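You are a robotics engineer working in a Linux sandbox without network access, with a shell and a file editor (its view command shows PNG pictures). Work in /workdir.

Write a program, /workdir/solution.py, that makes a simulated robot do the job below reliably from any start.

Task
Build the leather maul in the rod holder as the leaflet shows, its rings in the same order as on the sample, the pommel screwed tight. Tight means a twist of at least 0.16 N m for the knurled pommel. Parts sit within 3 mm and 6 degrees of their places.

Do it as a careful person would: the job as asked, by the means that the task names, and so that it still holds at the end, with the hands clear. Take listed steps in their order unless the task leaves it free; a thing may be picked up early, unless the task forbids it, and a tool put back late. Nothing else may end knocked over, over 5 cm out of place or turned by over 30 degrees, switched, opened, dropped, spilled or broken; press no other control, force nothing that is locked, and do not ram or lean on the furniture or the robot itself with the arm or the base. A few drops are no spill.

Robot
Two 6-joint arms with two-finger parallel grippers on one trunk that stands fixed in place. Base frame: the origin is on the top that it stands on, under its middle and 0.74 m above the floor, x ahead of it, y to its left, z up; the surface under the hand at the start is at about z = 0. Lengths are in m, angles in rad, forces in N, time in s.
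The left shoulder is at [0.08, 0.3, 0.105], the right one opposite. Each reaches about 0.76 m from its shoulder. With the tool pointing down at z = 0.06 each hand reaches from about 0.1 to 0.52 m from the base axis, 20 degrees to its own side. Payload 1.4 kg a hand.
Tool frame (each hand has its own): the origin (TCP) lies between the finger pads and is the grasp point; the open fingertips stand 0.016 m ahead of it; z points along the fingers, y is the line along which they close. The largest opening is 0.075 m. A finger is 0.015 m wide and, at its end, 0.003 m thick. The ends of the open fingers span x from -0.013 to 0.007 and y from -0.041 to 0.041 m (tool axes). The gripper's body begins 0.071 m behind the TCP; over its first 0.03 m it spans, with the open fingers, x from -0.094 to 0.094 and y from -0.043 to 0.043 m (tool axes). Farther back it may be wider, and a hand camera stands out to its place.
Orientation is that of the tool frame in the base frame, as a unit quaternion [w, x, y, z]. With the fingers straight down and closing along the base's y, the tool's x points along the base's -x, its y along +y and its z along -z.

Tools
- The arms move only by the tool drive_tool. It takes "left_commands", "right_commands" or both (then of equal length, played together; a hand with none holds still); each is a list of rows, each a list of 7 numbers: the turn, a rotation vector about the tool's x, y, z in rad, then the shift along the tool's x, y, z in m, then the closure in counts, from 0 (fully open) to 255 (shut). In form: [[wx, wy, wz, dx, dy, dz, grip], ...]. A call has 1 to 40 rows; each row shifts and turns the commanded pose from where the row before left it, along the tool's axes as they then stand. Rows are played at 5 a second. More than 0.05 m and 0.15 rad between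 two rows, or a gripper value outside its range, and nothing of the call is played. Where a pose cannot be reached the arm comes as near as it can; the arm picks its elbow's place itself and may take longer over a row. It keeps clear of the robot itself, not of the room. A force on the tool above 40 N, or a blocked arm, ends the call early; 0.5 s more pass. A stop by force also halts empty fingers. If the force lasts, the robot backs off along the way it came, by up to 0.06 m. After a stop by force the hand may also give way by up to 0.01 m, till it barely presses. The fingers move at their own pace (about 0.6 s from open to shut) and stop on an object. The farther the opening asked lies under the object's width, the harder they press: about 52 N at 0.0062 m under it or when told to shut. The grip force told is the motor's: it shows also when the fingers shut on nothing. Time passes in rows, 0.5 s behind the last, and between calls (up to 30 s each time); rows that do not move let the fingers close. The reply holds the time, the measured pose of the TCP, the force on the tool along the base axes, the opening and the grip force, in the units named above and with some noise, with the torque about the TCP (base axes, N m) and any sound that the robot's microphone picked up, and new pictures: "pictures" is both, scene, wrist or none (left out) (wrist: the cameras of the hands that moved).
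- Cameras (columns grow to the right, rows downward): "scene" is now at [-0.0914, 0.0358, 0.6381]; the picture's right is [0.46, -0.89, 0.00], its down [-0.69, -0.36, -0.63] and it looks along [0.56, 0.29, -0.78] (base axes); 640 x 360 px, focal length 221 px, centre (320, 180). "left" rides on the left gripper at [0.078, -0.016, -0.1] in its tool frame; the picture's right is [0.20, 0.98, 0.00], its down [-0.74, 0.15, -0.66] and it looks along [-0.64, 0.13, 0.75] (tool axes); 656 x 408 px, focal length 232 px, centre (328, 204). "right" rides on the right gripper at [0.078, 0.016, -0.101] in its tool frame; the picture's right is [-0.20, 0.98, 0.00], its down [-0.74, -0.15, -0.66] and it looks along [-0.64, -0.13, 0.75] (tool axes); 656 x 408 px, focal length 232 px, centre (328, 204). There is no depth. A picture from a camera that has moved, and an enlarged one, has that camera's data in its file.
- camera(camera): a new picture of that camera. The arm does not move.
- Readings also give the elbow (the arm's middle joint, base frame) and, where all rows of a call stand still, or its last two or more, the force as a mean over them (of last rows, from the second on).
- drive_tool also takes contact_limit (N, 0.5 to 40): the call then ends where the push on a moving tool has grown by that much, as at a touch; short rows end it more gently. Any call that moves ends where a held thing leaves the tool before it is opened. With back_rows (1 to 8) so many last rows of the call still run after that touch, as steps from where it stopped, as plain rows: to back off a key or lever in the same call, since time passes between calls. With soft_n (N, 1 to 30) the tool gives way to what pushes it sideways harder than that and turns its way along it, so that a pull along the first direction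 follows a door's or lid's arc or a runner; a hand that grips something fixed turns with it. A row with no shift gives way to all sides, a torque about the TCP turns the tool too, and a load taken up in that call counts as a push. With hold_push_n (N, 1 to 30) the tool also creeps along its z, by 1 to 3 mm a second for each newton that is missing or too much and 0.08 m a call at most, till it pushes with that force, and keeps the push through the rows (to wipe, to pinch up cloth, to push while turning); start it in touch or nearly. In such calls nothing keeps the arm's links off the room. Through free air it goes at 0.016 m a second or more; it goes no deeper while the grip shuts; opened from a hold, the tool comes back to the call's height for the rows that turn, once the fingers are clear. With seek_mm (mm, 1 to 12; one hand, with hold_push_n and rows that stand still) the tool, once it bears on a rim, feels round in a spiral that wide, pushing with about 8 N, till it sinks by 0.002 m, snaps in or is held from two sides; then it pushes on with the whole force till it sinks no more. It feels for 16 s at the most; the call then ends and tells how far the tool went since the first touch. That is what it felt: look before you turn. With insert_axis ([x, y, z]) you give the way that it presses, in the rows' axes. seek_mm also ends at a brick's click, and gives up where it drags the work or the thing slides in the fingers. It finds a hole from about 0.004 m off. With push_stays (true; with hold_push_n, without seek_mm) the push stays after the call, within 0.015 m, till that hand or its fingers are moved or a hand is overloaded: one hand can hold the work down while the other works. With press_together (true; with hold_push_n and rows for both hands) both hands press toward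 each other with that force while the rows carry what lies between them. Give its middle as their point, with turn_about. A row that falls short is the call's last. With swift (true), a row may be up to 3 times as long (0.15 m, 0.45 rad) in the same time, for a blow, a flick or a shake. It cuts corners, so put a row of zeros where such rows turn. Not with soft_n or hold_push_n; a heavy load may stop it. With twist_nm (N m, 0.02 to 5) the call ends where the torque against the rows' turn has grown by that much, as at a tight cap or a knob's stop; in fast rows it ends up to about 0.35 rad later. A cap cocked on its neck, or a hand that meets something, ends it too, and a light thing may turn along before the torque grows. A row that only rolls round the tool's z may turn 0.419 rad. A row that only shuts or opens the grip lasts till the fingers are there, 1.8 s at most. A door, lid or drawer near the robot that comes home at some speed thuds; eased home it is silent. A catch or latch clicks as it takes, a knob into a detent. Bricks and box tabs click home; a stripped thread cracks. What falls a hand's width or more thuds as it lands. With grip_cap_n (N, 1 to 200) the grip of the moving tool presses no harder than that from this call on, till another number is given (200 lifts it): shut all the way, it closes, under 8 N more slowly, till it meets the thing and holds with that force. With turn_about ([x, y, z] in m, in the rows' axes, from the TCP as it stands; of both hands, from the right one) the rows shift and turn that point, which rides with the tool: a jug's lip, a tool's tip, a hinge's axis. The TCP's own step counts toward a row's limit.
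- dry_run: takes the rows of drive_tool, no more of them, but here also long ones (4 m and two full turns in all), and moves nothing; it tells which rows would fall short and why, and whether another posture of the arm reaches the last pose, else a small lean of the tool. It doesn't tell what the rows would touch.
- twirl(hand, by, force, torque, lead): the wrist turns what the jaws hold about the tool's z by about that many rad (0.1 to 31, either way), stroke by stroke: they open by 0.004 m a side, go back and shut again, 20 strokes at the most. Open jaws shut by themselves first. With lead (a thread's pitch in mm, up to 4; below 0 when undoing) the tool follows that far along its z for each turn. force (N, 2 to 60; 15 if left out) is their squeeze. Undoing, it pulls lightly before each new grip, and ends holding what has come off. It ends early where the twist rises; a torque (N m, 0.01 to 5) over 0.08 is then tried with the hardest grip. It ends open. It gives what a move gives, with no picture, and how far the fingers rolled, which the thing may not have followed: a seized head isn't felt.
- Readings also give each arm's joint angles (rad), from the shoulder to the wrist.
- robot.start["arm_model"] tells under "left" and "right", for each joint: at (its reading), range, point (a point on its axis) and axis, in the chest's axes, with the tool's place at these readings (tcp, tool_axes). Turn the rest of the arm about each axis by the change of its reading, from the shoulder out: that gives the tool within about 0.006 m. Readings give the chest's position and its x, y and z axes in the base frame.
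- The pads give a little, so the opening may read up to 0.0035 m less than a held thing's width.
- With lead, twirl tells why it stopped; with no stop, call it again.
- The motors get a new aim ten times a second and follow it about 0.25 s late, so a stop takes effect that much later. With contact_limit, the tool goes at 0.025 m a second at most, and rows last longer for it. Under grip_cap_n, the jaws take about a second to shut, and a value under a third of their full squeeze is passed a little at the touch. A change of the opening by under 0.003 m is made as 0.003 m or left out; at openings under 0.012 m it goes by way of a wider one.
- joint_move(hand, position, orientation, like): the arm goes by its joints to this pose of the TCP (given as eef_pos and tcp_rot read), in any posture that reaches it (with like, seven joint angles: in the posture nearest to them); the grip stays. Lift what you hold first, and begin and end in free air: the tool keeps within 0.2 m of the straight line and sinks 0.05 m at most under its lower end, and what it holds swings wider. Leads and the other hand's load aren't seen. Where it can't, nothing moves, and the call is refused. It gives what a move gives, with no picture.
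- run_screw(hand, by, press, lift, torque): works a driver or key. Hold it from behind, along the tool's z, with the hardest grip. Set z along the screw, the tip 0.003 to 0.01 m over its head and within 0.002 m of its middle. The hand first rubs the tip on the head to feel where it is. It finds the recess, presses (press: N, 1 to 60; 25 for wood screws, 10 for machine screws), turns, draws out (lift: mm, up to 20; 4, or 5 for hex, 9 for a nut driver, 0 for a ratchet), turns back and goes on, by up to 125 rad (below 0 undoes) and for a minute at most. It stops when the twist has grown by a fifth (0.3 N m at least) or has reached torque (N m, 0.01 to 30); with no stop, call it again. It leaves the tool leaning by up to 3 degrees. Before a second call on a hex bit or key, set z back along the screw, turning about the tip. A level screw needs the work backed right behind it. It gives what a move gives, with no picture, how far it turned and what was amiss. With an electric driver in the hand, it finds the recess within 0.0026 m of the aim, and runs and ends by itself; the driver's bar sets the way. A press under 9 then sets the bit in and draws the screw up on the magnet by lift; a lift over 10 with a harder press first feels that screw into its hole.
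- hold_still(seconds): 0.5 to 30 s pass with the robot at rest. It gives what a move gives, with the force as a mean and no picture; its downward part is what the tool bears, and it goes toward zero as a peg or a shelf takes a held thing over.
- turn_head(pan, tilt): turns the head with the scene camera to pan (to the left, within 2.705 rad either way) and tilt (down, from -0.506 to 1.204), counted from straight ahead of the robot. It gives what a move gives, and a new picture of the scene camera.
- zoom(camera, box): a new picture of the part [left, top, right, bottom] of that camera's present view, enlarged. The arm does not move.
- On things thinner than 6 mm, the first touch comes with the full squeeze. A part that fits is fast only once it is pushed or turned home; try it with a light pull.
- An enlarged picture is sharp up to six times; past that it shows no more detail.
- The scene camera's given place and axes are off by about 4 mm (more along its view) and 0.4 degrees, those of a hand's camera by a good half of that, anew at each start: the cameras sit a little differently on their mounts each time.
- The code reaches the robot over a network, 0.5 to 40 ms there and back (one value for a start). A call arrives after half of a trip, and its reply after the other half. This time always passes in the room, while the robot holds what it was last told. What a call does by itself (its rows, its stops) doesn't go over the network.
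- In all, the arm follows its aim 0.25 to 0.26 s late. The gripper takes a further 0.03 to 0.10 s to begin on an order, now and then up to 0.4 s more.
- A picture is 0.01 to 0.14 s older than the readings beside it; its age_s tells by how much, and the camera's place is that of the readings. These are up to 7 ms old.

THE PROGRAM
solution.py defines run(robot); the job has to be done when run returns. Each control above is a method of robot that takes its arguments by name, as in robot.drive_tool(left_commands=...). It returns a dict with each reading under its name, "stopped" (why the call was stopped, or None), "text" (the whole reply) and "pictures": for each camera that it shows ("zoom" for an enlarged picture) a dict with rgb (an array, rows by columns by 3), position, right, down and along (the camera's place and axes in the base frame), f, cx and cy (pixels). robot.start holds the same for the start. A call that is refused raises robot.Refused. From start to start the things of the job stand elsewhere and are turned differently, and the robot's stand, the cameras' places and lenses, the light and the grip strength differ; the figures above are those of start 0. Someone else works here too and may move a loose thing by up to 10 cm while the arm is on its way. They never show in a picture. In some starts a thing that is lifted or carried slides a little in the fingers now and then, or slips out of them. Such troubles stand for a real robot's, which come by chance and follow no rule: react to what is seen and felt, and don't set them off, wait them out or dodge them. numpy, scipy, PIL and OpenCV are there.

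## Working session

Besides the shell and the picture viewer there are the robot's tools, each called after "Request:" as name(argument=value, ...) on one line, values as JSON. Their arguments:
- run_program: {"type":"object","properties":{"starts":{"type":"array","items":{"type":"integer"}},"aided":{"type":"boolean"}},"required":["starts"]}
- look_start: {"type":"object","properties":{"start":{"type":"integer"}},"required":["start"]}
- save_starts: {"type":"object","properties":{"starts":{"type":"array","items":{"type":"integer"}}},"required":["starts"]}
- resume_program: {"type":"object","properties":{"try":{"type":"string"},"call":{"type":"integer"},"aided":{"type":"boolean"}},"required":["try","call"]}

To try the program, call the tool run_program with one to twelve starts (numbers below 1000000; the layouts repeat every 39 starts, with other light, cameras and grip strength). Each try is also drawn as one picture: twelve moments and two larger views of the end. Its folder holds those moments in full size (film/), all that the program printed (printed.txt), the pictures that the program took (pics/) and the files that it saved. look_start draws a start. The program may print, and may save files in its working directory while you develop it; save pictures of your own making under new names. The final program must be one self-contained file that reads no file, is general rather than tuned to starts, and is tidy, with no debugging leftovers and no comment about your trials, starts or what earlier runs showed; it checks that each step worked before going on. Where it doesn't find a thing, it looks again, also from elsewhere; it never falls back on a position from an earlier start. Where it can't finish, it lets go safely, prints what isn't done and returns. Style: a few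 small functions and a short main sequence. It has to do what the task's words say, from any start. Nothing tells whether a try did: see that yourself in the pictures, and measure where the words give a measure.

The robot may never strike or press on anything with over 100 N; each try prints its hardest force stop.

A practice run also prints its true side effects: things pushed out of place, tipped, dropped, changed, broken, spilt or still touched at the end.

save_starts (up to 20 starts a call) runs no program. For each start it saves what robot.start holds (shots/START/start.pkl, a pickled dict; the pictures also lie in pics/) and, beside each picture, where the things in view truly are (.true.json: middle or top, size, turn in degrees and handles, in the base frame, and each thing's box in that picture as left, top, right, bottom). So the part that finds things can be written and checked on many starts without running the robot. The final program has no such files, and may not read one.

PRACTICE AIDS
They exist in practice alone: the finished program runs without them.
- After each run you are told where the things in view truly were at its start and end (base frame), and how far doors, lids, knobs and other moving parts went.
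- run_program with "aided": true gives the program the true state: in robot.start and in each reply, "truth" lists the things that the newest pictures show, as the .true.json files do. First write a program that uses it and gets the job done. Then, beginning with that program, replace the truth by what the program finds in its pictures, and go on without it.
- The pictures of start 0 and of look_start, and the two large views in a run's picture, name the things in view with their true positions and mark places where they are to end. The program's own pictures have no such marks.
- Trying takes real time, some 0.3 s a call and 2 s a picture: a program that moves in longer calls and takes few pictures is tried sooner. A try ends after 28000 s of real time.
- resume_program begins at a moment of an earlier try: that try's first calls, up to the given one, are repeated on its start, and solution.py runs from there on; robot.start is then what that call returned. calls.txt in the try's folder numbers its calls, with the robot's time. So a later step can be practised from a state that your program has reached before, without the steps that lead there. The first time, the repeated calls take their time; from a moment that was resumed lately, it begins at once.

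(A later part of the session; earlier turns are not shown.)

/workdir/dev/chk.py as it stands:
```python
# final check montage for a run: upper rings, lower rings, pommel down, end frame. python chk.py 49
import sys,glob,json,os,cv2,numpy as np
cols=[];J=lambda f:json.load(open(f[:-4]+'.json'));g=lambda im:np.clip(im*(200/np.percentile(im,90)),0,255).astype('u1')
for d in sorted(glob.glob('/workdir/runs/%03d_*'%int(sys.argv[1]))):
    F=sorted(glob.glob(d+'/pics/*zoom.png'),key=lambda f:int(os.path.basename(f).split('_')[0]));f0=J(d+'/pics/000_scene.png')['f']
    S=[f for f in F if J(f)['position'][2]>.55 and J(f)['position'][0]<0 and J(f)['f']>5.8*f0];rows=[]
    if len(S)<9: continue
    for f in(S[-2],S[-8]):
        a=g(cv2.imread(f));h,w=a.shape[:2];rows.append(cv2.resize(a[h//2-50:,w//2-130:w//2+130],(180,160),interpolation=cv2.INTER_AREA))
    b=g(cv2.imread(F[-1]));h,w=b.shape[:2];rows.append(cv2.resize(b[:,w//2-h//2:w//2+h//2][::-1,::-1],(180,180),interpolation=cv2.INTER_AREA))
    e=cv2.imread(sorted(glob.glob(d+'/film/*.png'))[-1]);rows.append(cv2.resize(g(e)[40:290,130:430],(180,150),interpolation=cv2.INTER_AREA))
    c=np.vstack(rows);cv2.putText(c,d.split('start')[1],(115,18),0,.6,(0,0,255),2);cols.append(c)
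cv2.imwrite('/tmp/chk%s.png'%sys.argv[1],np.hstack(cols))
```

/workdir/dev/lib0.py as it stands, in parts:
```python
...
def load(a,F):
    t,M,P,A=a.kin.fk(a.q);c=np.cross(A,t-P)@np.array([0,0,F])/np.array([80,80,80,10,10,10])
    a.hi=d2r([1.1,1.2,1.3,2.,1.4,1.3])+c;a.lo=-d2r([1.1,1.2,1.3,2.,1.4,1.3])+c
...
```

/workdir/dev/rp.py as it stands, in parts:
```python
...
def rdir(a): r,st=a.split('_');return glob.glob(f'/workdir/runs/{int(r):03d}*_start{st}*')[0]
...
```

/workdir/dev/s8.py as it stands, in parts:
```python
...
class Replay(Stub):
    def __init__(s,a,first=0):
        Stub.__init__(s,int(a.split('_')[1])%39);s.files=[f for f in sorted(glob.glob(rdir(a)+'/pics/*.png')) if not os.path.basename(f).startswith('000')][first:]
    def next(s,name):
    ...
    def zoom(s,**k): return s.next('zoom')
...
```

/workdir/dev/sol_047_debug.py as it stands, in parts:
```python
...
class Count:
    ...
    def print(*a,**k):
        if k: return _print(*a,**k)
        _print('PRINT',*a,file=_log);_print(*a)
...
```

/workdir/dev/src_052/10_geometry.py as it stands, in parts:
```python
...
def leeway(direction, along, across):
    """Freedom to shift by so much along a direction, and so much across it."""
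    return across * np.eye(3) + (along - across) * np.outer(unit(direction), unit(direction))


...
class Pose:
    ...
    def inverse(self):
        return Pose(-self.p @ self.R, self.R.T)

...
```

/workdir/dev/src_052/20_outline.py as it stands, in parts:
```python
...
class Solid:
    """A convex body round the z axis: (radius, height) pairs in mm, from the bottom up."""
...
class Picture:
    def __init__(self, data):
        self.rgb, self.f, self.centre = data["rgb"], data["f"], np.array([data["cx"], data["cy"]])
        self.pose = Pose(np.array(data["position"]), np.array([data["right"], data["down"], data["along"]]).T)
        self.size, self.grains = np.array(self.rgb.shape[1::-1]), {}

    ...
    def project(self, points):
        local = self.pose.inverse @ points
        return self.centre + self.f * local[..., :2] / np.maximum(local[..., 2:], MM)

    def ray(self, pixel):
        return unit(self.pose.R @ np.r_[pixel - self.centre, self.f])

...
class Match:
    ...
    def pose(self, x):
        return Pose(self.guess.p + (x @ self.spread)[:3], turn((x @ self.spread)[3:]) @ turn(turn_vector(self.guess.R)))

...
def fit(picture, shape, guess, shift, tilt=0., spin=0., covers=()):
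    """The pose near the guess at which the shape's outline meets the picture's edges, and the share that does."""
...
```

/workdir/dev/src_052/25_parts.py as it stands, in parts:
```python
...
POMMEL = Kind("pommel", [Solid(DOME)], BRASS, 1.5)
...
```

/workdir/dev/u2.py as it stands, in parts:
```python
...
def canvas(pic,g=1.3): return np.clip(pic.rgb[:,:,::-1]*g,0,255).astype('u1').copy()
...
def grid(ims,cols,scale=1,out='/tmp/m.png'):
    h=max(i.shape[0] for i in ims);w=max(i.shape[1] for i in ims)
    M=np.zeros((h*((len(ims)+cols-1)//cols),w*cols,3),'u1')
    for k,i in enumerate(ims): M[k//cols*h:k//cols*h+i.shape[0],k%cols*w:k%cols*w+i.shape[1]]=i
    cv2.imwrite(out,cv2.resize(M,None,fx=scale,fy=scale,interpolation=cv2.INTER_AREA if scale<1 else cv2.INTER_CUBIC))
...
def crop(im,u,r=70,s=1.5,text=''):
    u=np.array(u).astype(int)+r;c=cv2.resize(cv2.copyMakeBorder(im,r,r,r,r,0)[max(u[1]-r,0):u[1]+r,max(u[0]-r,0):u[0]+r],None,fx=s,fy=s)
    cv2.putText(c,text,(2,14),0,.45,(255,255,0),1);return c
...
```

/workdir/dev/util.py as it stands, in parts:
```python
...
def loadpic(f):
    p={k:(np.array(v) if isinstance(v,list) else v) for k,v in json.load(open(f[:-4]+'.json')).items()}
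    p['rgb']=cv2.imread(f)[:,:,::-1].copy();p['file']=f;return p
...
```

View /tmp/chk55.png

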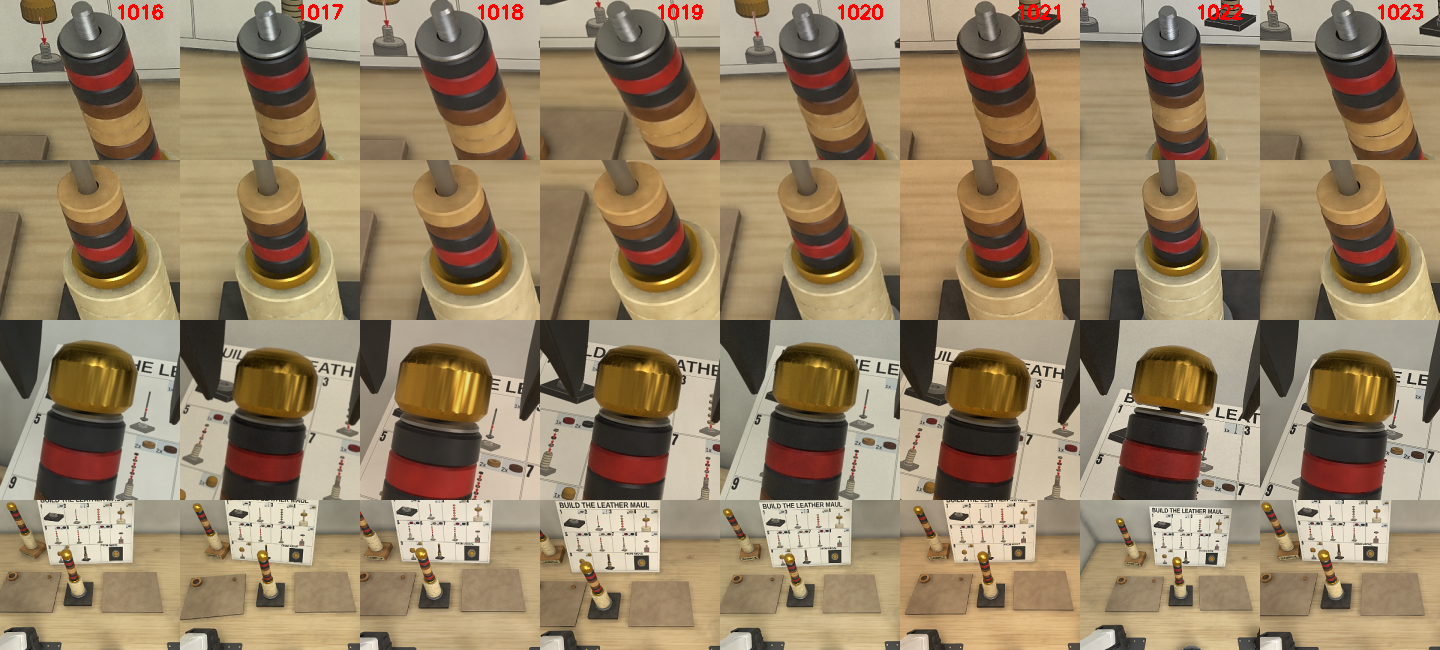

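Request:
run_program(starts=[1024,1025,1026,1027,1028,1029,1030,1031])

```text
start 1024: the program ran to its end; ended at 1320 s after 986 calls; force stops 0; side effects: none; picture: runs/056_start1024/film.png
truly, at the start (base frame, m): rod holder middle [0.31, 0.157, 0.016], turned -90.0 degrees; maul rod middle [0.455, 0.302, 0.016], turned 176.0 degrees; rawhide disc middle [0.311, 0.602, 0.008], turned -86.0 degrees; rawhide disc middle [0.254, 0.302, 0.017], turned -90.0 degrees; rawhide disc middle [0.329, 0.437, 0.017], turned -90.0 degrees; rawhide disc middle [0.329, 0.347, 0.017], turned -90.0 degrees; brass collar middle [0.444, 0.622, 0.005], turned 17.0 degrees; leather ring middle [0.283, -0.085, 0.014], turned -114.0 degrees; leather ring middle [0.423, 0.045, 0.014], turned -2.0 degrees; leather ring middle [0.138, 0.129, 0.005], turned 99.0 degrees; leather ring middle [0.368, -0.063, 0.014], turned -45.0 degrees; leather ring middle [0.363, -0.236, 0.005], turned -46.0 degrees; leather ring middle [0.168, 0.026, 0.005], turned 129.0 degrees; leather ring middle [0.5, -0.172, 0.005], turned -41.0 degrees; leather ring middle [0.402, 0.091, 0.005], turned -180.0 degrees; leather ring middle [0.248, -0.183, 0.014], turned -16.0 degrees
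truly, at the end (base frame, m): rod holder middle [0.31, 0.157, 0.016], turned -90.0 degrees; maul rod middle [0.31, 0.157, 0.135], turned 28.0 degrees; rawhide disc middle [0.311, 0.157, 0.045], turned -147.0 degrees; rawhide disc middle [0.31, 0.158, 0.109], turned 8.0 degrees; rawhide disc middle [0.311, 0.157, 0.093], turned -148.0 degrees; rawhide disc middle [0.311, 0.157, 0.077], turned -142.0 degrees; rawhide disc middle [0.31, 0.157, 0.061], turned -139.0 degrees; brass collar middle [0.31, 0.158, 0.121], turned -28.0 degrees; leather ring middle [0.31, 0.158, 0.131], turned -89.0 degrees; leather ring middle [0.31, 0.157, 0.141], turned -57.0 degrees; leather ring middle [0.31, 0.157, 0.204], turned 96.0 degrees; leather ring middle [0.31, 0.157, 0.162], turned -19.0 degrees; leather ring middle [0.31, 0.157, 0.183], turned -17.0 degrees; leather ring middle [0.31, 0.157, 0.172], turned 138.0 degrees; leather ring middle [0.31, 0.157, 0.193], turned -24.0 degrees; leather ring middle [0.31, 0.157, 0.225], turned 127.0 degrees
Setback: stopped in row 7 (left hand): the held thing left the tool; the commanded pose is now the measured one.
Setback: the brass collar is not where it was.
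The maul is built and its pommel is tight.

start 1025: the program ran to its end; ended at 1284 s after 994 calls; force stops 0; side effects: none; picture: runs/056_start1025/film.png
truly, at the start (base frame, m): rod holder middle [0.31, 0.107, 0.016], turned -90.0 degrees; maul rod middle [0.418, 0.498, 0.114], turned 85.0 degrees; rawhide disc middle [0.213, 0.455, 0.015], turned -25.0 degrees; rawhide disc middle [0.254, 0.342, 0.017], turned -90.0 degrees; rawhide disc middle [0.254, 0.252, 0.017], turned -90.0 degrees; rawhide disc middle [0.4, 0.353, 0.017], turned -4.0 degrees; rawhide disc middle [0.329, 0.297, 0.017], turned -90.0 degrees; brass collar middle [0.486, 0.399, 0.005], turned 46.0 degrees; leather ring middle [0.138, -0.118, 0.005], turned 126.0 degrees; leather ring middle [0.272, 0.005, 0.014], turned -96.0 degrees; leather ring middle [0.34, -0.288, 0.005], turned 90.0 degrees; leather ring middle [0.42, -0.258, 0.013], turned 156.0 degrees; leather ring middle [0.226, -0.158, 0.014], turned -159.0 degrees; leather ring middle [0.312, -0.067, 0.014], turned -15.0 degrees; leather ring middle [0.14, 0.101, 0.005], turned 104.0 degrees; leather ring middle [0.429, 0.069, 0.005], turned -164.0 degrees
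truly, at the end (base frame, m): rod holder middle [0.31, 0.107, 0.016], turned -90.0 degrees; maul rod middle [0.31, 0.107, 0.135], turned 28.0 degrees; rawhide disc middle [0.31, 0.107, 0.109], turned 158.0 degrees; rawhide disc middle [0.311, 0.107, 0.077], turned 176.0 degrees; rawhide disc middle [0.31, 0.107, 0.093], turned -164.0 degrees; rawhide disc middle [0.31, 0.107, 0.045], turned -96.0 degrees; rawhide disc middle [0.311, 0.107, 0.061], turned -139.0 degrees; brass collar middle [0.31, 0.107, 0.121], turned -25.0 degrees; leather ring middle [0.31, 0.107, 0.204], turned 165.0 degrees; leather ring middle [0.311, 0.107, 0.225], turned 131.0 degrees; leather ring middle [0.31, 0.107, 0.193], turned -44.0 degrees; leather ring middle [0.31, 0.107, 0.183], turned -106.0 degrees; leather ring middle [0.31, 0.107, 0.172], turned -16.0 degrees; leather ring middle [0.31, 0.107, 0.162], turned 84.0 degrees; leather ring middle [0.31, 0.107, 0.152], turned -152.0 degrees; leather ring middle [0.31, 0.107, 0.214], turned 137.0 degrees
The maul is built and its pommel is tight.

start 1026: the program ran to its end; ended at 1201 s after 866 calls; force stops 0; side effects: none; picture: runs/056_start1026/film.png
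truly, at the start (base frame, m): rod holder middle [0.31, 0.157, 0.016], turned -90.0 degrees; maul rod middle [0.357, 0.568, 0.114], turned -78.0 degrees; rawhide disc middle [0.327, 0.454, 0.017], turned 1.0 degrees; rawhide disc middle [0.254, 0.302, 0.017], turned -90.0 degrees; rawhide disc middle [0.419, 0.374, 0.017], turned -166.0 degrees; rawhide disc middle [0.329, 0.347, 0.017], turned -90.0 degrees; brass collar middle [0.273, 0.573, 0.005], turned 4.0 degrees; leather ring middle [0.11, 0.097, 0.005], turned 110.0 degrees; leather ring middle [0.149, 0.022, 0.005], turned -93.0 degrees; leather ring middle [0.252, -0.127, 0.014], turned -25.0 degrees; leather ring middle [0.33, -0.131, 0.014], turned 127.0 degrees; leather ring middle [0.286, -0.271, 0.005], turned 29.0 degrees; leather ring middle [0.407, -0.047, 0.014], turned 132.0 degrees; leather ring middle [0.182, -0.059, 0.005], turned 178.0 degrees; leather ring middle [0.45, 0.121, 0.005], turned -86.0 degrees; leather ring middle [0.489, -0.151, 0.005], turned -73.0 degrees
truly, at the end (base frame, m): rod holder middle [0.31, 0.157, 0.016], turned -90.0 degrees; maul rod middle [0.31, 0.157, 0.135], turned -94.0 degrees; rawhide disc middle [0.31, 0.157, 0.109], turned 149.0 degrees; rawhide disc middle [0.31, 0.156, 0.061], turned -63.0 degrees; rawhide disc middle [0.31, 0.157, 0.093], turned -154.0 degrees; rawhide disc middle [0.31, 0.157, 0.045], turned 116.0 degrees; rawhide disc middle [0.31, 0.157, 0.077], turned -143.0 degrees; brass collar middle [0.31, 0.157, 0.121], turned -74.0 degrees; leather ring middle [0.311, 0.157, 0.152], turned 134.0 degrees; leather ring middle [0.31, 0.157, 0.141], turned -58.0 degrees; leather ring middle [0.31, 0.157, 0.131], turned 0.0 degrees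; leather ring middle [0.311, 0.157, 0.162], turned 151.0 degrees; leather ring middle [0.311, 0.157, 0.183], turned 39.0 degrees; leather ring middle [0.311, 0.157, 0.172], turned 147.0 degrees; leather ring middle [0.311, 0.157, 0.193], turned -155.0 degrees; leather ring middle [0.311, 0.157, 0.204], turned -46.0 degrees
The maul is built and its pommel is tight.

start 1027: the program ran to its end; ended at 1399 s after 1075 calls; force stops 0; side effects: none; picture: runs/056_start1027/film.png
truly, at the start (base frame, m): rod holder middle [0.31, 0.157, 0.016], turned -90.0 degrees; maul rod middle [0.241, 0.576, 0.114], turned 16.0 degrees; rawhide disc middle [0.367, 0.585, 0.008], turned -77.0 degrees; rawhide disc middle [0.434, 0.42, 0.017], turned -118.0 degrees; rawhide disc middle [0.254, 0.302, 0.017], turned -90.0 degrees; rawhide disc middle [0.329, 0.347, 0.017], turned -90.0 degrees; brass collar middle [0.546, 0.645, 0.005], turned -144.0 degrees; leather ring middle [0.156, -0.093, 0.005], turned -162.0 degrees; leather ring middle [0.425, -0.142, 0.014], turned 9.0 degrees; leather ring middle [0.224, 0.045, 0.012], turned 154.0 degrees; leather ring middle [0.268, -0.032, 0.014], turned -74.0 degrees; leather ring middle [0.145, -0.182, 0.005], turned -124.0 degrees; leather ring middle [0.44, -0.064, 0.014], turned 38.0 degrees; leather ring middle [0.275, -0.263, 0.005], turned -9.0 degrees; leather ring middle [0.378, -0.054, 0.014], turned 89.0 degrees; leather ring middle [0.411, 0.036, 0.014], turned -85.0 degrees
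truly, at the end (base frame, m): rod holder middle [0.31, 0.157, 0.016], turned -90.0 degrees; rawhide disc middle [0.31, 0.157, 0.045], turned -110.0 degrees; rawhide disc middle [0.31, 0.158, 0.061], turned -118.0 degrees; rawhide disc middle [0.31, 0.157, 0.093], turned -155.0 degrees; rawhide disc middle [0.31, 0.157, 0.109], turned -145.0 degrees; rawhide disc middle [0.311, 0.157, 0.077], turned -144.0 degrees; brass collar middle [0.311, 0.157, 0.121], turned 152.0 degrees; leather ring middle [0.31, 0.158, 0.204], turned -121.0 degrees; leather ring middle [0.31, 0.158, 0.141], turned 48.0 degrees; leather ring middle [0.31, 0.158, 0.225], turned 107.0 degrees; leather ring middle [0.31, 0.158, 0.162], turned -60.0 degrees; leather ring middle [0.31, 0.158, 0.183], turned -55.0 degrees; leather ring middle [0.31, 0.158, 0.172], turned 49.0 degrees; leather ring middle [0.31, 0.158, 0.193], turned 16.0 degrees; leather ring middle [0.31, 0.157, 0.131], turned 125.0 degrees; leather ring middle [0.31, 0.158, 0.214], turned -119.0 degrees
Setback: stopped in row 1 (left hand): the held thing left the tool; the commanded pose is now the measured one.
The maul is built and its pommel is tight.

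start 1028: the program ran to its end; ended at 1347 s after 1025 calls; force stops 0; side effects: none; picture: runs/056_start1028/film.png
truly, at the start (base frame, m): rod holder middle [0.31, -0.043, 0.016], turned -90.0 degrees; maul rod middle [0.47, 0.336, 0.114], turned 108.0 degrees; rawhide disc middle [0.361, 0.439, 0.008], turned 44.0 degrees; rawhide disc middle [0.143, 0.158, 0.008], turned 42.0 degrees; rawhide disc middle [0.254, 0.102, 0.017], turned -90.0 degrees; rawhide disc middle [0.333, 0.266, 0.017], turned -94.0 degrees; rawhide disc middle [0.329, 0.147, 0.017], turned -90.0 degrees; brass collar middle [0.435, 0.184, 0.014], turned 147.0 degrees; leather ring middle [0.453, -0.038, 0.005], turned -27.0 degrees; leather ring middle [0.446, -0.184, 0.012], turned 111.0 degrees; leather ring middle [0.435, -0.317, 0.014], turned 122.0 degrees; leather ring middle [0.425, -0.398, 0.014], turned -122.0 degrees; leather ring middle [0.232, -0.139, 0.011], turned 160.0 degrees; leather ring middle [0.155, -0.138, 0.005], turned -73.0 degrees; leather ring middle [0.317, -0.142, 0.012], turned -62.0 degrees; leather ring middle [0.147, -0.305, 0.005], turned 117.0 degrees
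truly, at the end (base frame, m): rod holder middle [0.31, -0.043, 0.016], turned -90.0 degrees; maul rod middle [0.31, -0.043, 0.135], turned 88.0 degrees; rawhide disc middle [0.31, -0.042, 0.093], turned -35.0 degrees; rawhide disc middle [0.31, -0.043, 0.109], turned -24.0 degrees; rawhide disc middle [0.31, -0.042, 0.045], turned -124.0 degrees; rawhide disc middle [0.31, -0.042, 0.077], turned -127.0 degrees; rawhide disc middle [0.31, -0.043, 0.061], turned -107.0 degrees; brass collar middle [0.31, -0.042, 0.121], turned 111.0 degrees; leather ring middle [0.31, -0.043, 0.204], turned 31.0 degrees; leather ring middle [0.31, -0.042, 0.131], turned 156.0 degrees; leather ring middle [0.31, -0.043, 0.162], turned -86.0 degrees; leather ring middle [0.31, -0.043, 0.183], turned 126.0 degrees; leather ring middle [0.31, -0.043, 0.172], turned -59.0 degrees; leather ring middle [0.31, -0.043, 0.193], turned -130.0 degrees; leather ring middle [0.31, -0.043, 0.225], turned -101.0 degrees; leather ring middle [0.31, -0.043, 0.214], turned -2.0 degrees
Setback: the leather ring is not where it was.
The maul is built and its pommel is tight.

start 1029: the program ran to its end; ended at 1231 s after 926 calls; force stops 0; side effects: none; picture: runs/056_start1029/film.png
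truly, at the start (base frame, m): rod holder middle [0.31, 0.157, 0.016], turned -90.0 degrees; maul rod middle [0.324, 0.47, 0.123], turned 151.0 degrees; rawhide disc middle [0.227, 0.47, 0.017], turned -157.0 degrees; rawhide disc middle [0.28, 0.623, 0.008], turned -158.0 degrees; rawhide disc middle [0.254, 0.302, 0.017], turned -90.0 degrees; rawhide disc middle [0.519, 0.549, 0.008], turned -2.0 degrees; rawhide disc middle [0.329, 0.347, 0.017], turned -90.0 degrees; brass collar middle [0.376, 0.629, 0.005], turned 167.0 degrees; leather ring middle [0.145, -0.022, 0.005], turned -56.0 degrees; leather ring middle [0.171, -0.216, 0.005], turned 139.0 degrees; leather ring middle [0.231, -0.112, 0.014], turned 0.0 degrees; leather ring middle [0.277, -0.026, 0.014], turned -31.0 degrees; leather ring middle [0.45, -0.06, 0.012], turned -151.0 degrees; leather ring middle [0.388, -0.068, 0.014], turned 167.0 degrees; leather ring middle [0.421, 0.095, 0.005], turned 175.0 degrees; leather ring middle [0.493, -0.144, 0.005], turned -137.0 degrees
truly, at the end (base frame, m): rod holder middle [0.31, 0.157, 0.016], turned -90.0 degrees; maul rod middle [0.31, 0.157, 0.135], turned 146.0 degrees; rawhide disc middle [0.31, 0.157, 0.093], turned 116.0 degrees; rawhide disc middle [0.31, 0.157, 0.045], turned 138.0 degrees; rawhide disc middle [0.311, 0.157, 0.109], turned -151.0 degrees; rawhide disc middle [0.31, 0.157, 0.061], turned -14.0 degrees; rawhide disc middle [0.31, 0.158, 0.077], turned -138.0 degrees; brass collar middle [0.31, 0.157, 0.121], turned 77.0 degrees; leather ring middle [0.31, 0.157, 0.204], turned -1.0 degrees; leather ring middle [0.31, 0.157, 0.214], turned -178.0 degrees; leather ring middle [0.31, 0.157, 0.131], turned 33.0 degrees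; leather ring middle [0.31, 0.158, 0.162], turned -5.0 degrees; leather ring middle [0.31, 0.158, 0.183], turned -155.0 degrees; leather ring middle [0.31, 0.158, 0.172], turned 167.0 degrees; leather ring middle [0.31, 0.158, 0.193], turned -130.0 degrees; leather ring middle [0.31, 0.157, 0.225], turned -123.0 degrees
Setback: the brass collar is not where it was.
The maul is built and its pommel is tight.

start 1030: the program ran to its end; ended at 1441 s after 1108 calls; force stops 0; side effects: none; picture: runs/056_start1030/film.png
truly, at the start (base frame, m): rod holder middle [0.26, 0.207, 0.016], turned -90.0 degrees; maul rod middle [0.315, 0.591, 0.114], turned 79.0 degrees; rawhide disc middle [0.163, 0.468, 0.015], turned 172.0 degrees; rawhide disc middle [0.461, 0.62, 0.008], turned 76.0 degrees; rawhide disc middle [0.204, 0.352, 0.017], turned -90.0 degrees; rawhide disc middle [0.279, 0.487, 0.017], turned -90.0 degrees; rawhide disc middle [0.279, 0.397, 0.017], turned -90.0 degrees; brass collar middle [0.417, 0.453, 0.005], turned 83.0 degrees; leather ring middle [0.373, 0.085, 0.014], turned 9.0 degrees; leather ring middle [0.42, 0.184, 0.005], turned 25.0 degrees; leather ring middle [0.263, -0.21, 0.005], turned -65.0 degrees; leather ring middle [0.284, -0.12, 0.014], turned -55.0 degrees; leather ring middle [0.385, 0.028, 0.014], turned -4.0 degrees; leather ring middle [0.207, 0.07, 0.014], turned -74.0 degrees; leather ring middle [0.433, -0.09, 0.005], turned 88.0 degrees; leather ring middle [0.205, 0.011, 0.014], turned 120.0 degrees
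truly, at the end (base frame, m): rod holder middle [0.26, 0.207, 0.016], turned -90.0 degrees; maul rod middle [0.26, 0.207, 0.135], turned -154.0 degrees; rawhide disc middle [0.26, 0.207, 0.093], turned 20.0 degrees; rawhide disc middle [0.26, 0.207, 0.045], turned 40.0 degrees; rawhide disc middle [0.26, 0.207, 0.109], turned -179.0 degrees; rawhide disc middle [0.26, 0.207, 0.061], turned -154.0 degrees; rawhide disc middle [0.26, 0.207, 0.077], turned -123.0 degrees; brass collar middle [0.26, 0.207, 0.121], turned 21.0 degrees; leather ring middle [0.26, 0.206, 0.204], turned -24.0 degrees; leather ring middle [0.26, 0.206, 0.214], turned 79.0 degrees; leather ring middle [0.26, 0.207, 0.225], turned -68.0 degrees; leather ring middle [0.26, 0.207, 0.162], turned -28.0 degrees; leather ring middle [0.26, 0.207, 0.172], turned 50.0 degrees; leather ring middle [0.26, 0.207, 0.183], turned -54.0 degrees; leather ring middle [0.26, 0.206, 0.193], turned 138.0 degrees; leather ring middle [0.26, 0.207, 0.152], turned 162.0 degrees
Setback: stopped in row 5 (left hand): the held thing left the tool; the commanded pose is now the measured one.
Setback: the steel washer is out of reach.
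Setback: the steel washer is out of reach.
The maul is built and its pommel is tight.

start 1031: the program ran to its end; ended at 1339 s after 1068 calls; force stops 0; side effects: none; picture: runs/056_start1031/film.png
truly, at the start (base frame, m): rod holder middle [0.31, 0.157, 0.016], turned -90.0 degrees; maul rod middle [0.334, 0.432, 0.123], turned 57.0 degrees; rawhide disc middle [0.432, 0.599, 0.008], turned 162.0 degrees; rawhide disc middle [0.19, 0.354, 0.008], turned -54.0 degrees; rawhide disc middle [0.147, 0.064, 0.008], turned -177.0 degrees; rawhide disc middle [0.321, 0.606, 0.008], turned -136.0 degrees; rawhide disc middle [0.329, 0.347, 0.017], turned -90.0 degrees; brass collar middle [0.468, 0.435, 0.005], turned -164.0 degrees; leather ring middle [0.438, 0.106, 0.005], turned -40.0 degrees; leather ring middle [0.451, 0.176, 0.005], turned 118.0 degrees; leather ring middle [0.262, -0.064, 0.014], turned -31.0 degrees; leather ring middle [0.102, -0.029, 0.005], turned -102.0 degrees; leather ring middle [0.117, -0.131, 0.005], turned 87.0 degrees; leather ring middle [0.181, -0.258, 0.005], turned 88.0 degrees; leather ring middle [0.282, -0.271, 0.005], turned 37.0 degrees; leather ring middle [0.452, -0.086, 0.01], turned -95.0 degrees
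truly, at the end (base frame, m): rod holder middle [0.31, 0.157, 0.016], turned -90.0 degrees; maul rod middle [0.31, 0.157, 0.135], turned -91.0 degrees; rawhide disc middle [0.31, 0.157, 0.045], turned 123.0 degrees; rawhide disc middle [0.31, 0.157, 0.109], turned -55.0 degrees; rawhide disc middle [0.31, 0.158, 0.093], turned -162.0 degrees; rawhide disc middle [0.31, 0.157, 0.061], turned 175.0 degrees; rawhide disc middle [0.31, 0.157, 0.077], turned -136.0 degrees; brass collar middle [0.31, 0.157, 0.121], turned 172.0 degrees; leather ring middle [0.31, 0.157, 0.152], turned 0.0 degrees; leather ring middle [0.31, 0.157, 0.214], turned 130.0 degrees; leather ring middle [0.31, 0.157, 0.162], turned 36.0 degrees; leather ring middle [0.31, 0.157, 0.172], turned 162.0 degrees; leather ring middle [0.31, 0.157, 0.183], turned 105.0 degrees; leather ring middle [0.31, 0.157, 0.193], turned 66.0 degrees; leather ring middle [0.31, 0.157, 0.204], turned -98.0 degrees; leather ring middle [0.31, 0.157, 0.141], turned 11.0 degrees
Setback: the leather ring is not where it was.
The maul is built and its pommel is tight.
```

```bash
cd /workdir/dev; python chk.py 56 && ls -la /tmp/chk56.png; cd ..; md5sum solution.py dev/final_v3.py runs/056_start1031/solution.py runs/055_start1016/solution.py; grep -n "open(\|pickle\|json\|truth\|import \|print(" solution.py; grep -n "#" solution.py; awk 'length>120' solution.py | wc -l; for d in runs/05[56]_*; do echo $d $(grep -ac "left the tool\|not in the fingers" $d/printed.txt); done | tr '\n' ';'
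```

```text
-rw-r--r-- 1 agent agent 1455398 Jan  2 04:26 /tmp/chk56.png
c1f423a60081b8e807b591c7226a0c19  solution.py
c1f423a60081b8e807b591c7226a0c19  dev/final_v3.py
c1f423a60081b8e807b591c7226a0c19  runs/056_start1031/solution.py
c1f423a60081b8e807b591c7226a0c19  runs/055_start1016/solution.py
2:import itertools
3:from contextlib import suppress
4:from dataclasses import dataclass, field
5:from functools import cache, cached_property
7:import cv2
8:import numpy as np
9:from scipy import ndimage
10:from scipy.linalg import block_diag
11:from scipy.spatial import distance
12:from scipy.spatial.transform import Rotation
1918:            print("The maul is built and its pommel is tight.")
1921:            print(f"Setback: {trouble}.")
1926:    print(f"Not done: {len(bench.built)} of {count} parts are in place, and the pommel is not tight.")
33:# ---------------------------------------------------------------- geometry
99:# ---------------------------------------------------------------- shapes and their outlines in a picture
373:# ---------------------------------------------------------------- the things of the job
467:# ---------------------------------------------------------------- the arms
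745:# ---------------------------------------------------------------- finding things on the bench
931:    if kind is POMMEL:  # a dome's outline tells little of its tilt
1023:# ---------------------------------------------------------------- what stands where, and ways round it
1240:# ---------------------------------------------------------------- choosing a hand and a grip
1386:# ---------------------------------------------------------------- picking up and putting down
1555:# ---------------------------------------------------------------- putting the maul together
1740:# ---------------------------------------------------------------- screwing the pommel down
1822:# ---------------------------------------------------------------- the job
0
runs/055_start1016 0;runs/055_start1017 0;runs/055_start1018 0;runs/055_start1019 2;runs/055_start1020 1;runs/055_start1021 0;runs/055_start1022 0;runs/055_start1023 0;runs/056_start1024 1;runs/056_start1025 0;runs/056_start1026 0;runs/056_start1027 1;runs/056_start1028 0;runs/056_start1029 0;runs/056_start1030 1;runs/056_start1031 0;
```

View /tmp/chk56.png

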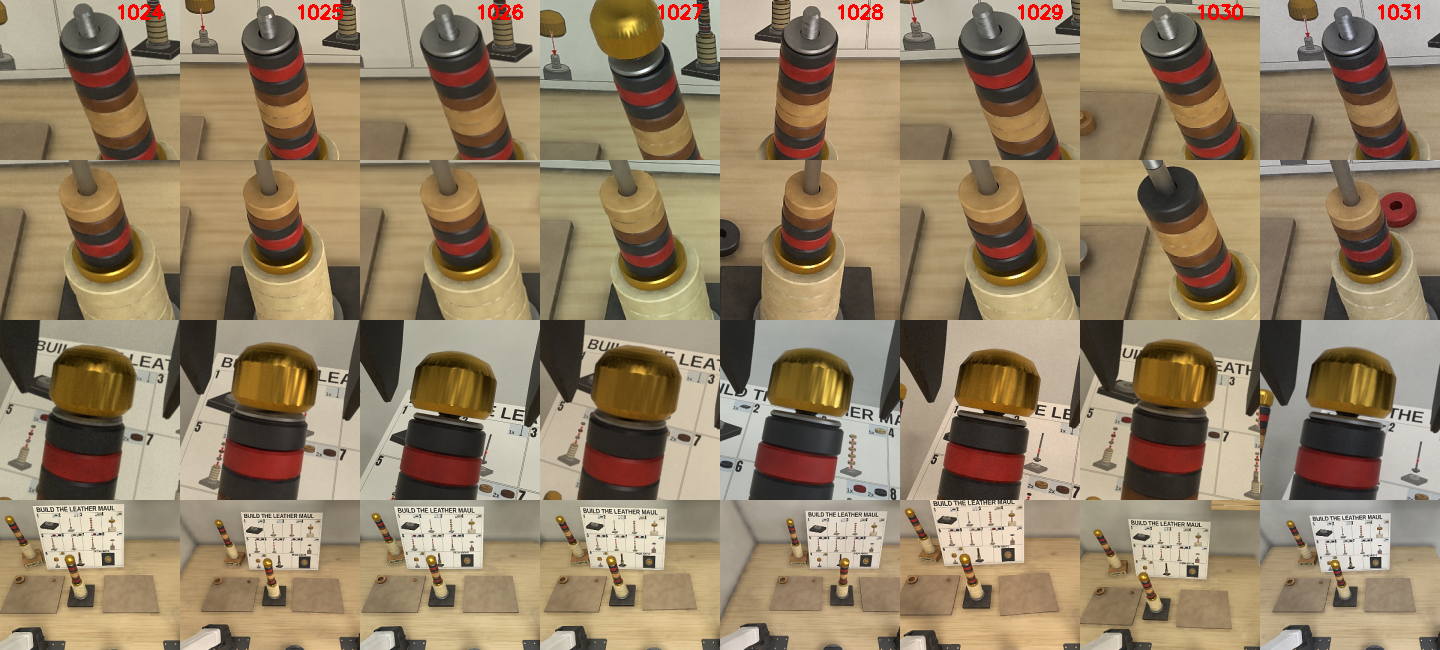

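```bash
cd /workdir/dev; cat > s19.py <<'E'
from rp import *
ims=[]
for d in sorted(glob.glob('/workdir/runs/05[56]_*')):
    f=sorted(glob.glob(d+'/pics/*zoom.png'),key=lambda f:int(os.path.basename(f).split('_')[0]))[-1];pic=loadpic(f)
    best=None
    for dist in(.10,.115,.13):
        g=Pose(pic.pose.p+pic.ray(pic.size/2)*dist);r=fit(pic,POMMEL.shape,g,.006,.03)
        best=r if best is None or r[1]>best[1] else best
    pom=best[0];st=[Solid([(15,-3),(15,0)])]+[Solid([(15.5,z-10.5),(16.5,z-9.5),(16.5,z-1),(15.5,z)]) for z in(-3,-13.5,-24)]
    top,q=fit(pic,st,pom+pom.axis*-.002,leeway(pom.axis,.002,.0005),.02,covers=[(POMMEL.shape,pom)])
    gap=(top.inverse@pom.p)[2]*1e3;n=d.split('start')[1];print(n,'gap %.1f q %.2f %.2f'%(gap,best[1],q),end=' | ')
    if n in('1022','1026','1028','1029','1031','1027'):
        im=canvas(pic,1.4);u=pic.project(pom.p);s=pic.f/(pic.pose.inverse@pom.p)[2]*1e-3
        c=crop(im[::-1,::-1].copy(),pic.size-u,110,2.2,f'{n} gap {gap:.1f} mm; bar = 3 mm');cv2.line(c,(20,230),(20,230+int(3*s*2.2)),(0,0,255),3);ims.append(c)
grid(ims,3,1,'/tmp/gap56.png')
E
python s19.py
```

```text
1016 gap 1.2 q 0.54 0.52 | 1017 gap 1.5 q 0.55 0.46 | 1018 gap 1.5 q 0.63 0.55 | 1019 gap 1.5 q 0.54 0.38 | 1020 gap -0.3 q 0.54 0.59 | 1021 gap 1.6 q 0.58 0.43 | 1022 gap 2.0 q 0.70 0.66 | 1023 gap 1.5 q 0.60 0.57 | 1024 gap 2.4 q 0.51 0.32 | 1025 gap 1.8 q 0.59 0.56 | 1026 gap 2.9 q 0.77 0.43 | 1027 gap 1.2 q 0.57 0.45 | 1028 gap 2.9 q 0.65 0.44 | 1029 gap 1.8 q 0.74 0.65 | 1030 gap 1.7 q 0.56 0.52 | 1031 gap 2.7 q 0.62 0.40 | 
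```

View /tmp/gap56.png

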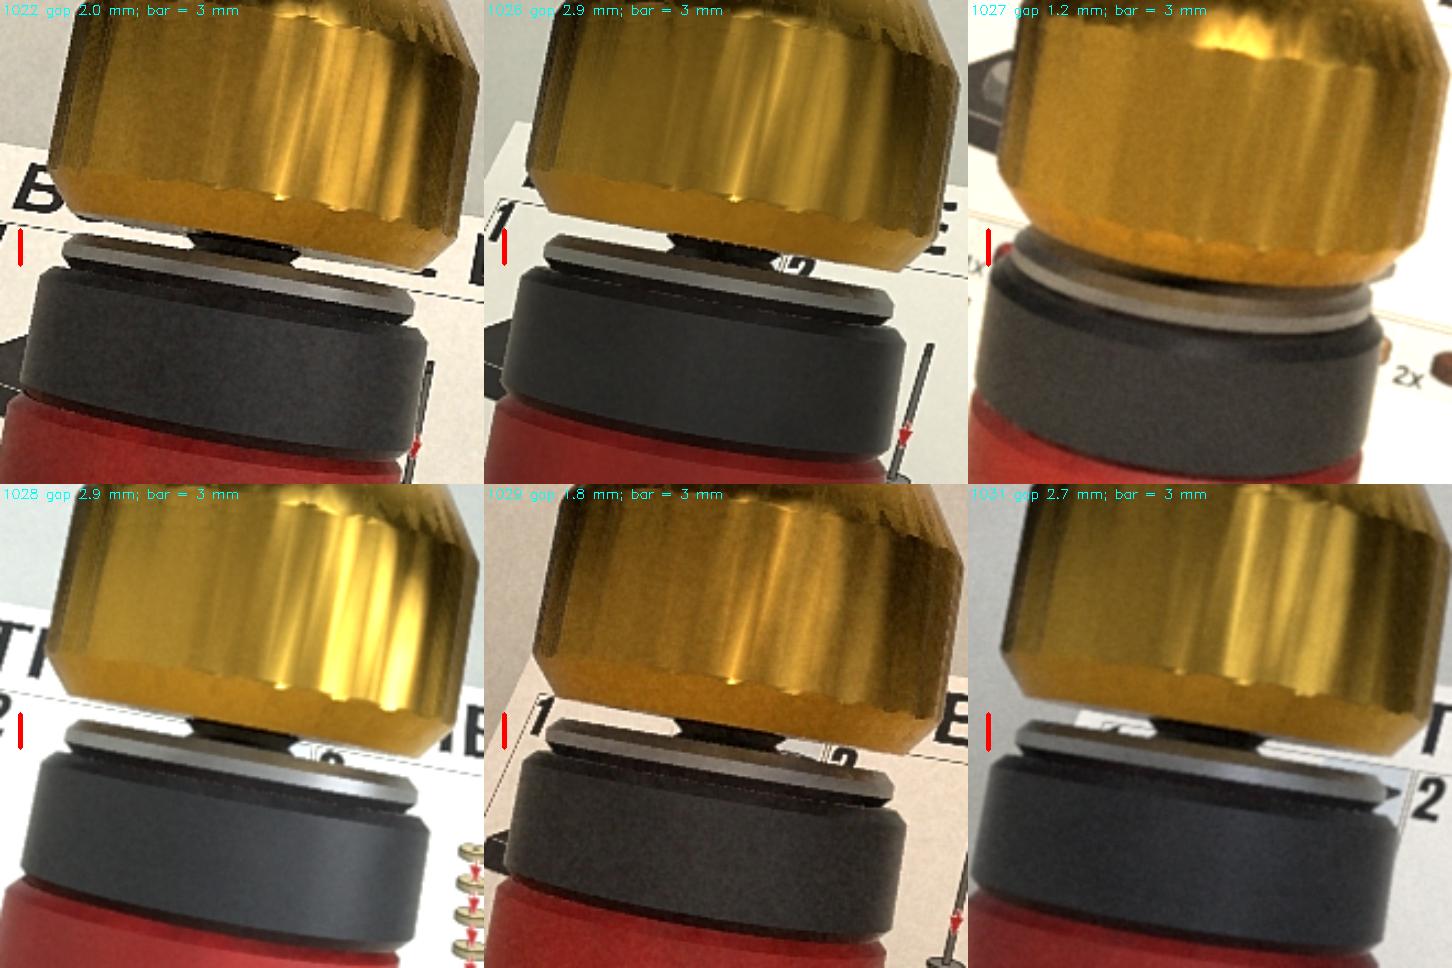

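```bash
cd /workdir/dev; cat > s20.py <<'E'
from rp import *
ims=[]
for a in('55_1019','55_1020','56_1024','56_1027','56_1030'):
    d=rdir(a);F=sorted(glob.glob(d+'/pics/*.png'),key=lambda f:int(os.path.basename(f).split('_')[0]));J=[json.load(open(f[:-4]+'.json')) for f in F]
    head=[j['position'][2]>.55 and j['position'][0]<0 for j in J]
    starts=[i for i in range(4,len(F)) if head[i] and not head[i-1] and sum(head[i:i+4])>=(2 if a=='56_1027' else 4)]
    print(a,len(F),[os.path.basename(F[i]) for i in starts])
    for i in starts:
        for k in(i-2,i-1):
            im=cv2.resize(canvas(loadpic(F[k])),(240,150));cv2.putText(im,a[3:]+' '+os.path.basename(F[k])[:4],(3,15),0,.5,(0,0,255),2);ims.append(im)
grid(ims,6,1,'/tmp/slips.png')
E
python s20.py
```

```text
55_1019 380 ['220_zoom.png', '335_zoom.png', '395_zoom.png']
55_1020 287 ['280_zoom.png']
56_1024 304 ['056_zoom.png', '301_zoom.png']
56_1027 294 []
56_1030 350 ['752_zoom.png']
```

View /tmp/slips.png

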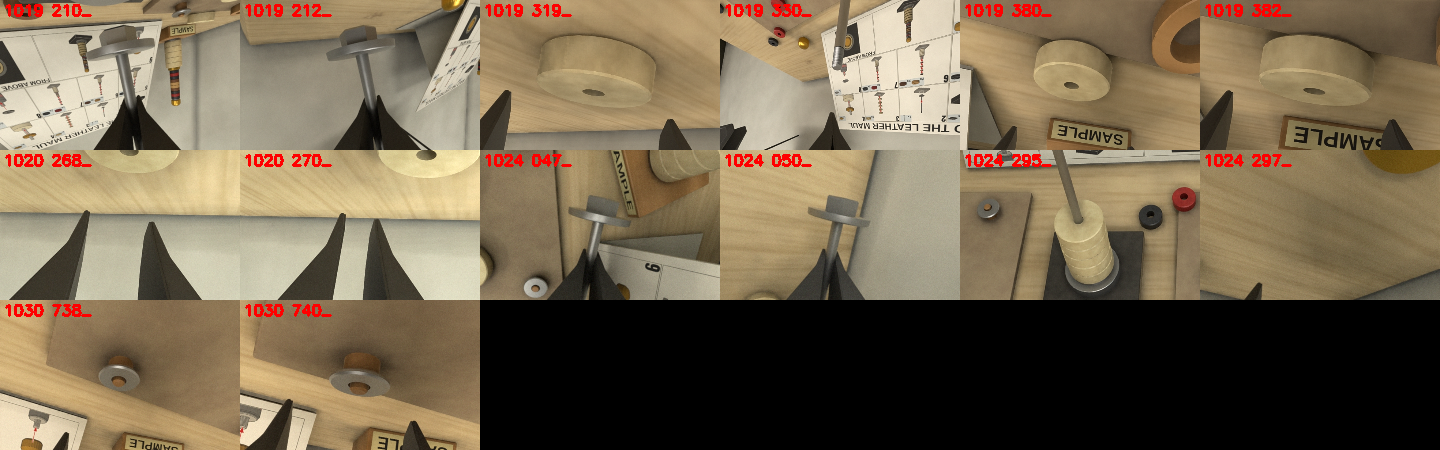

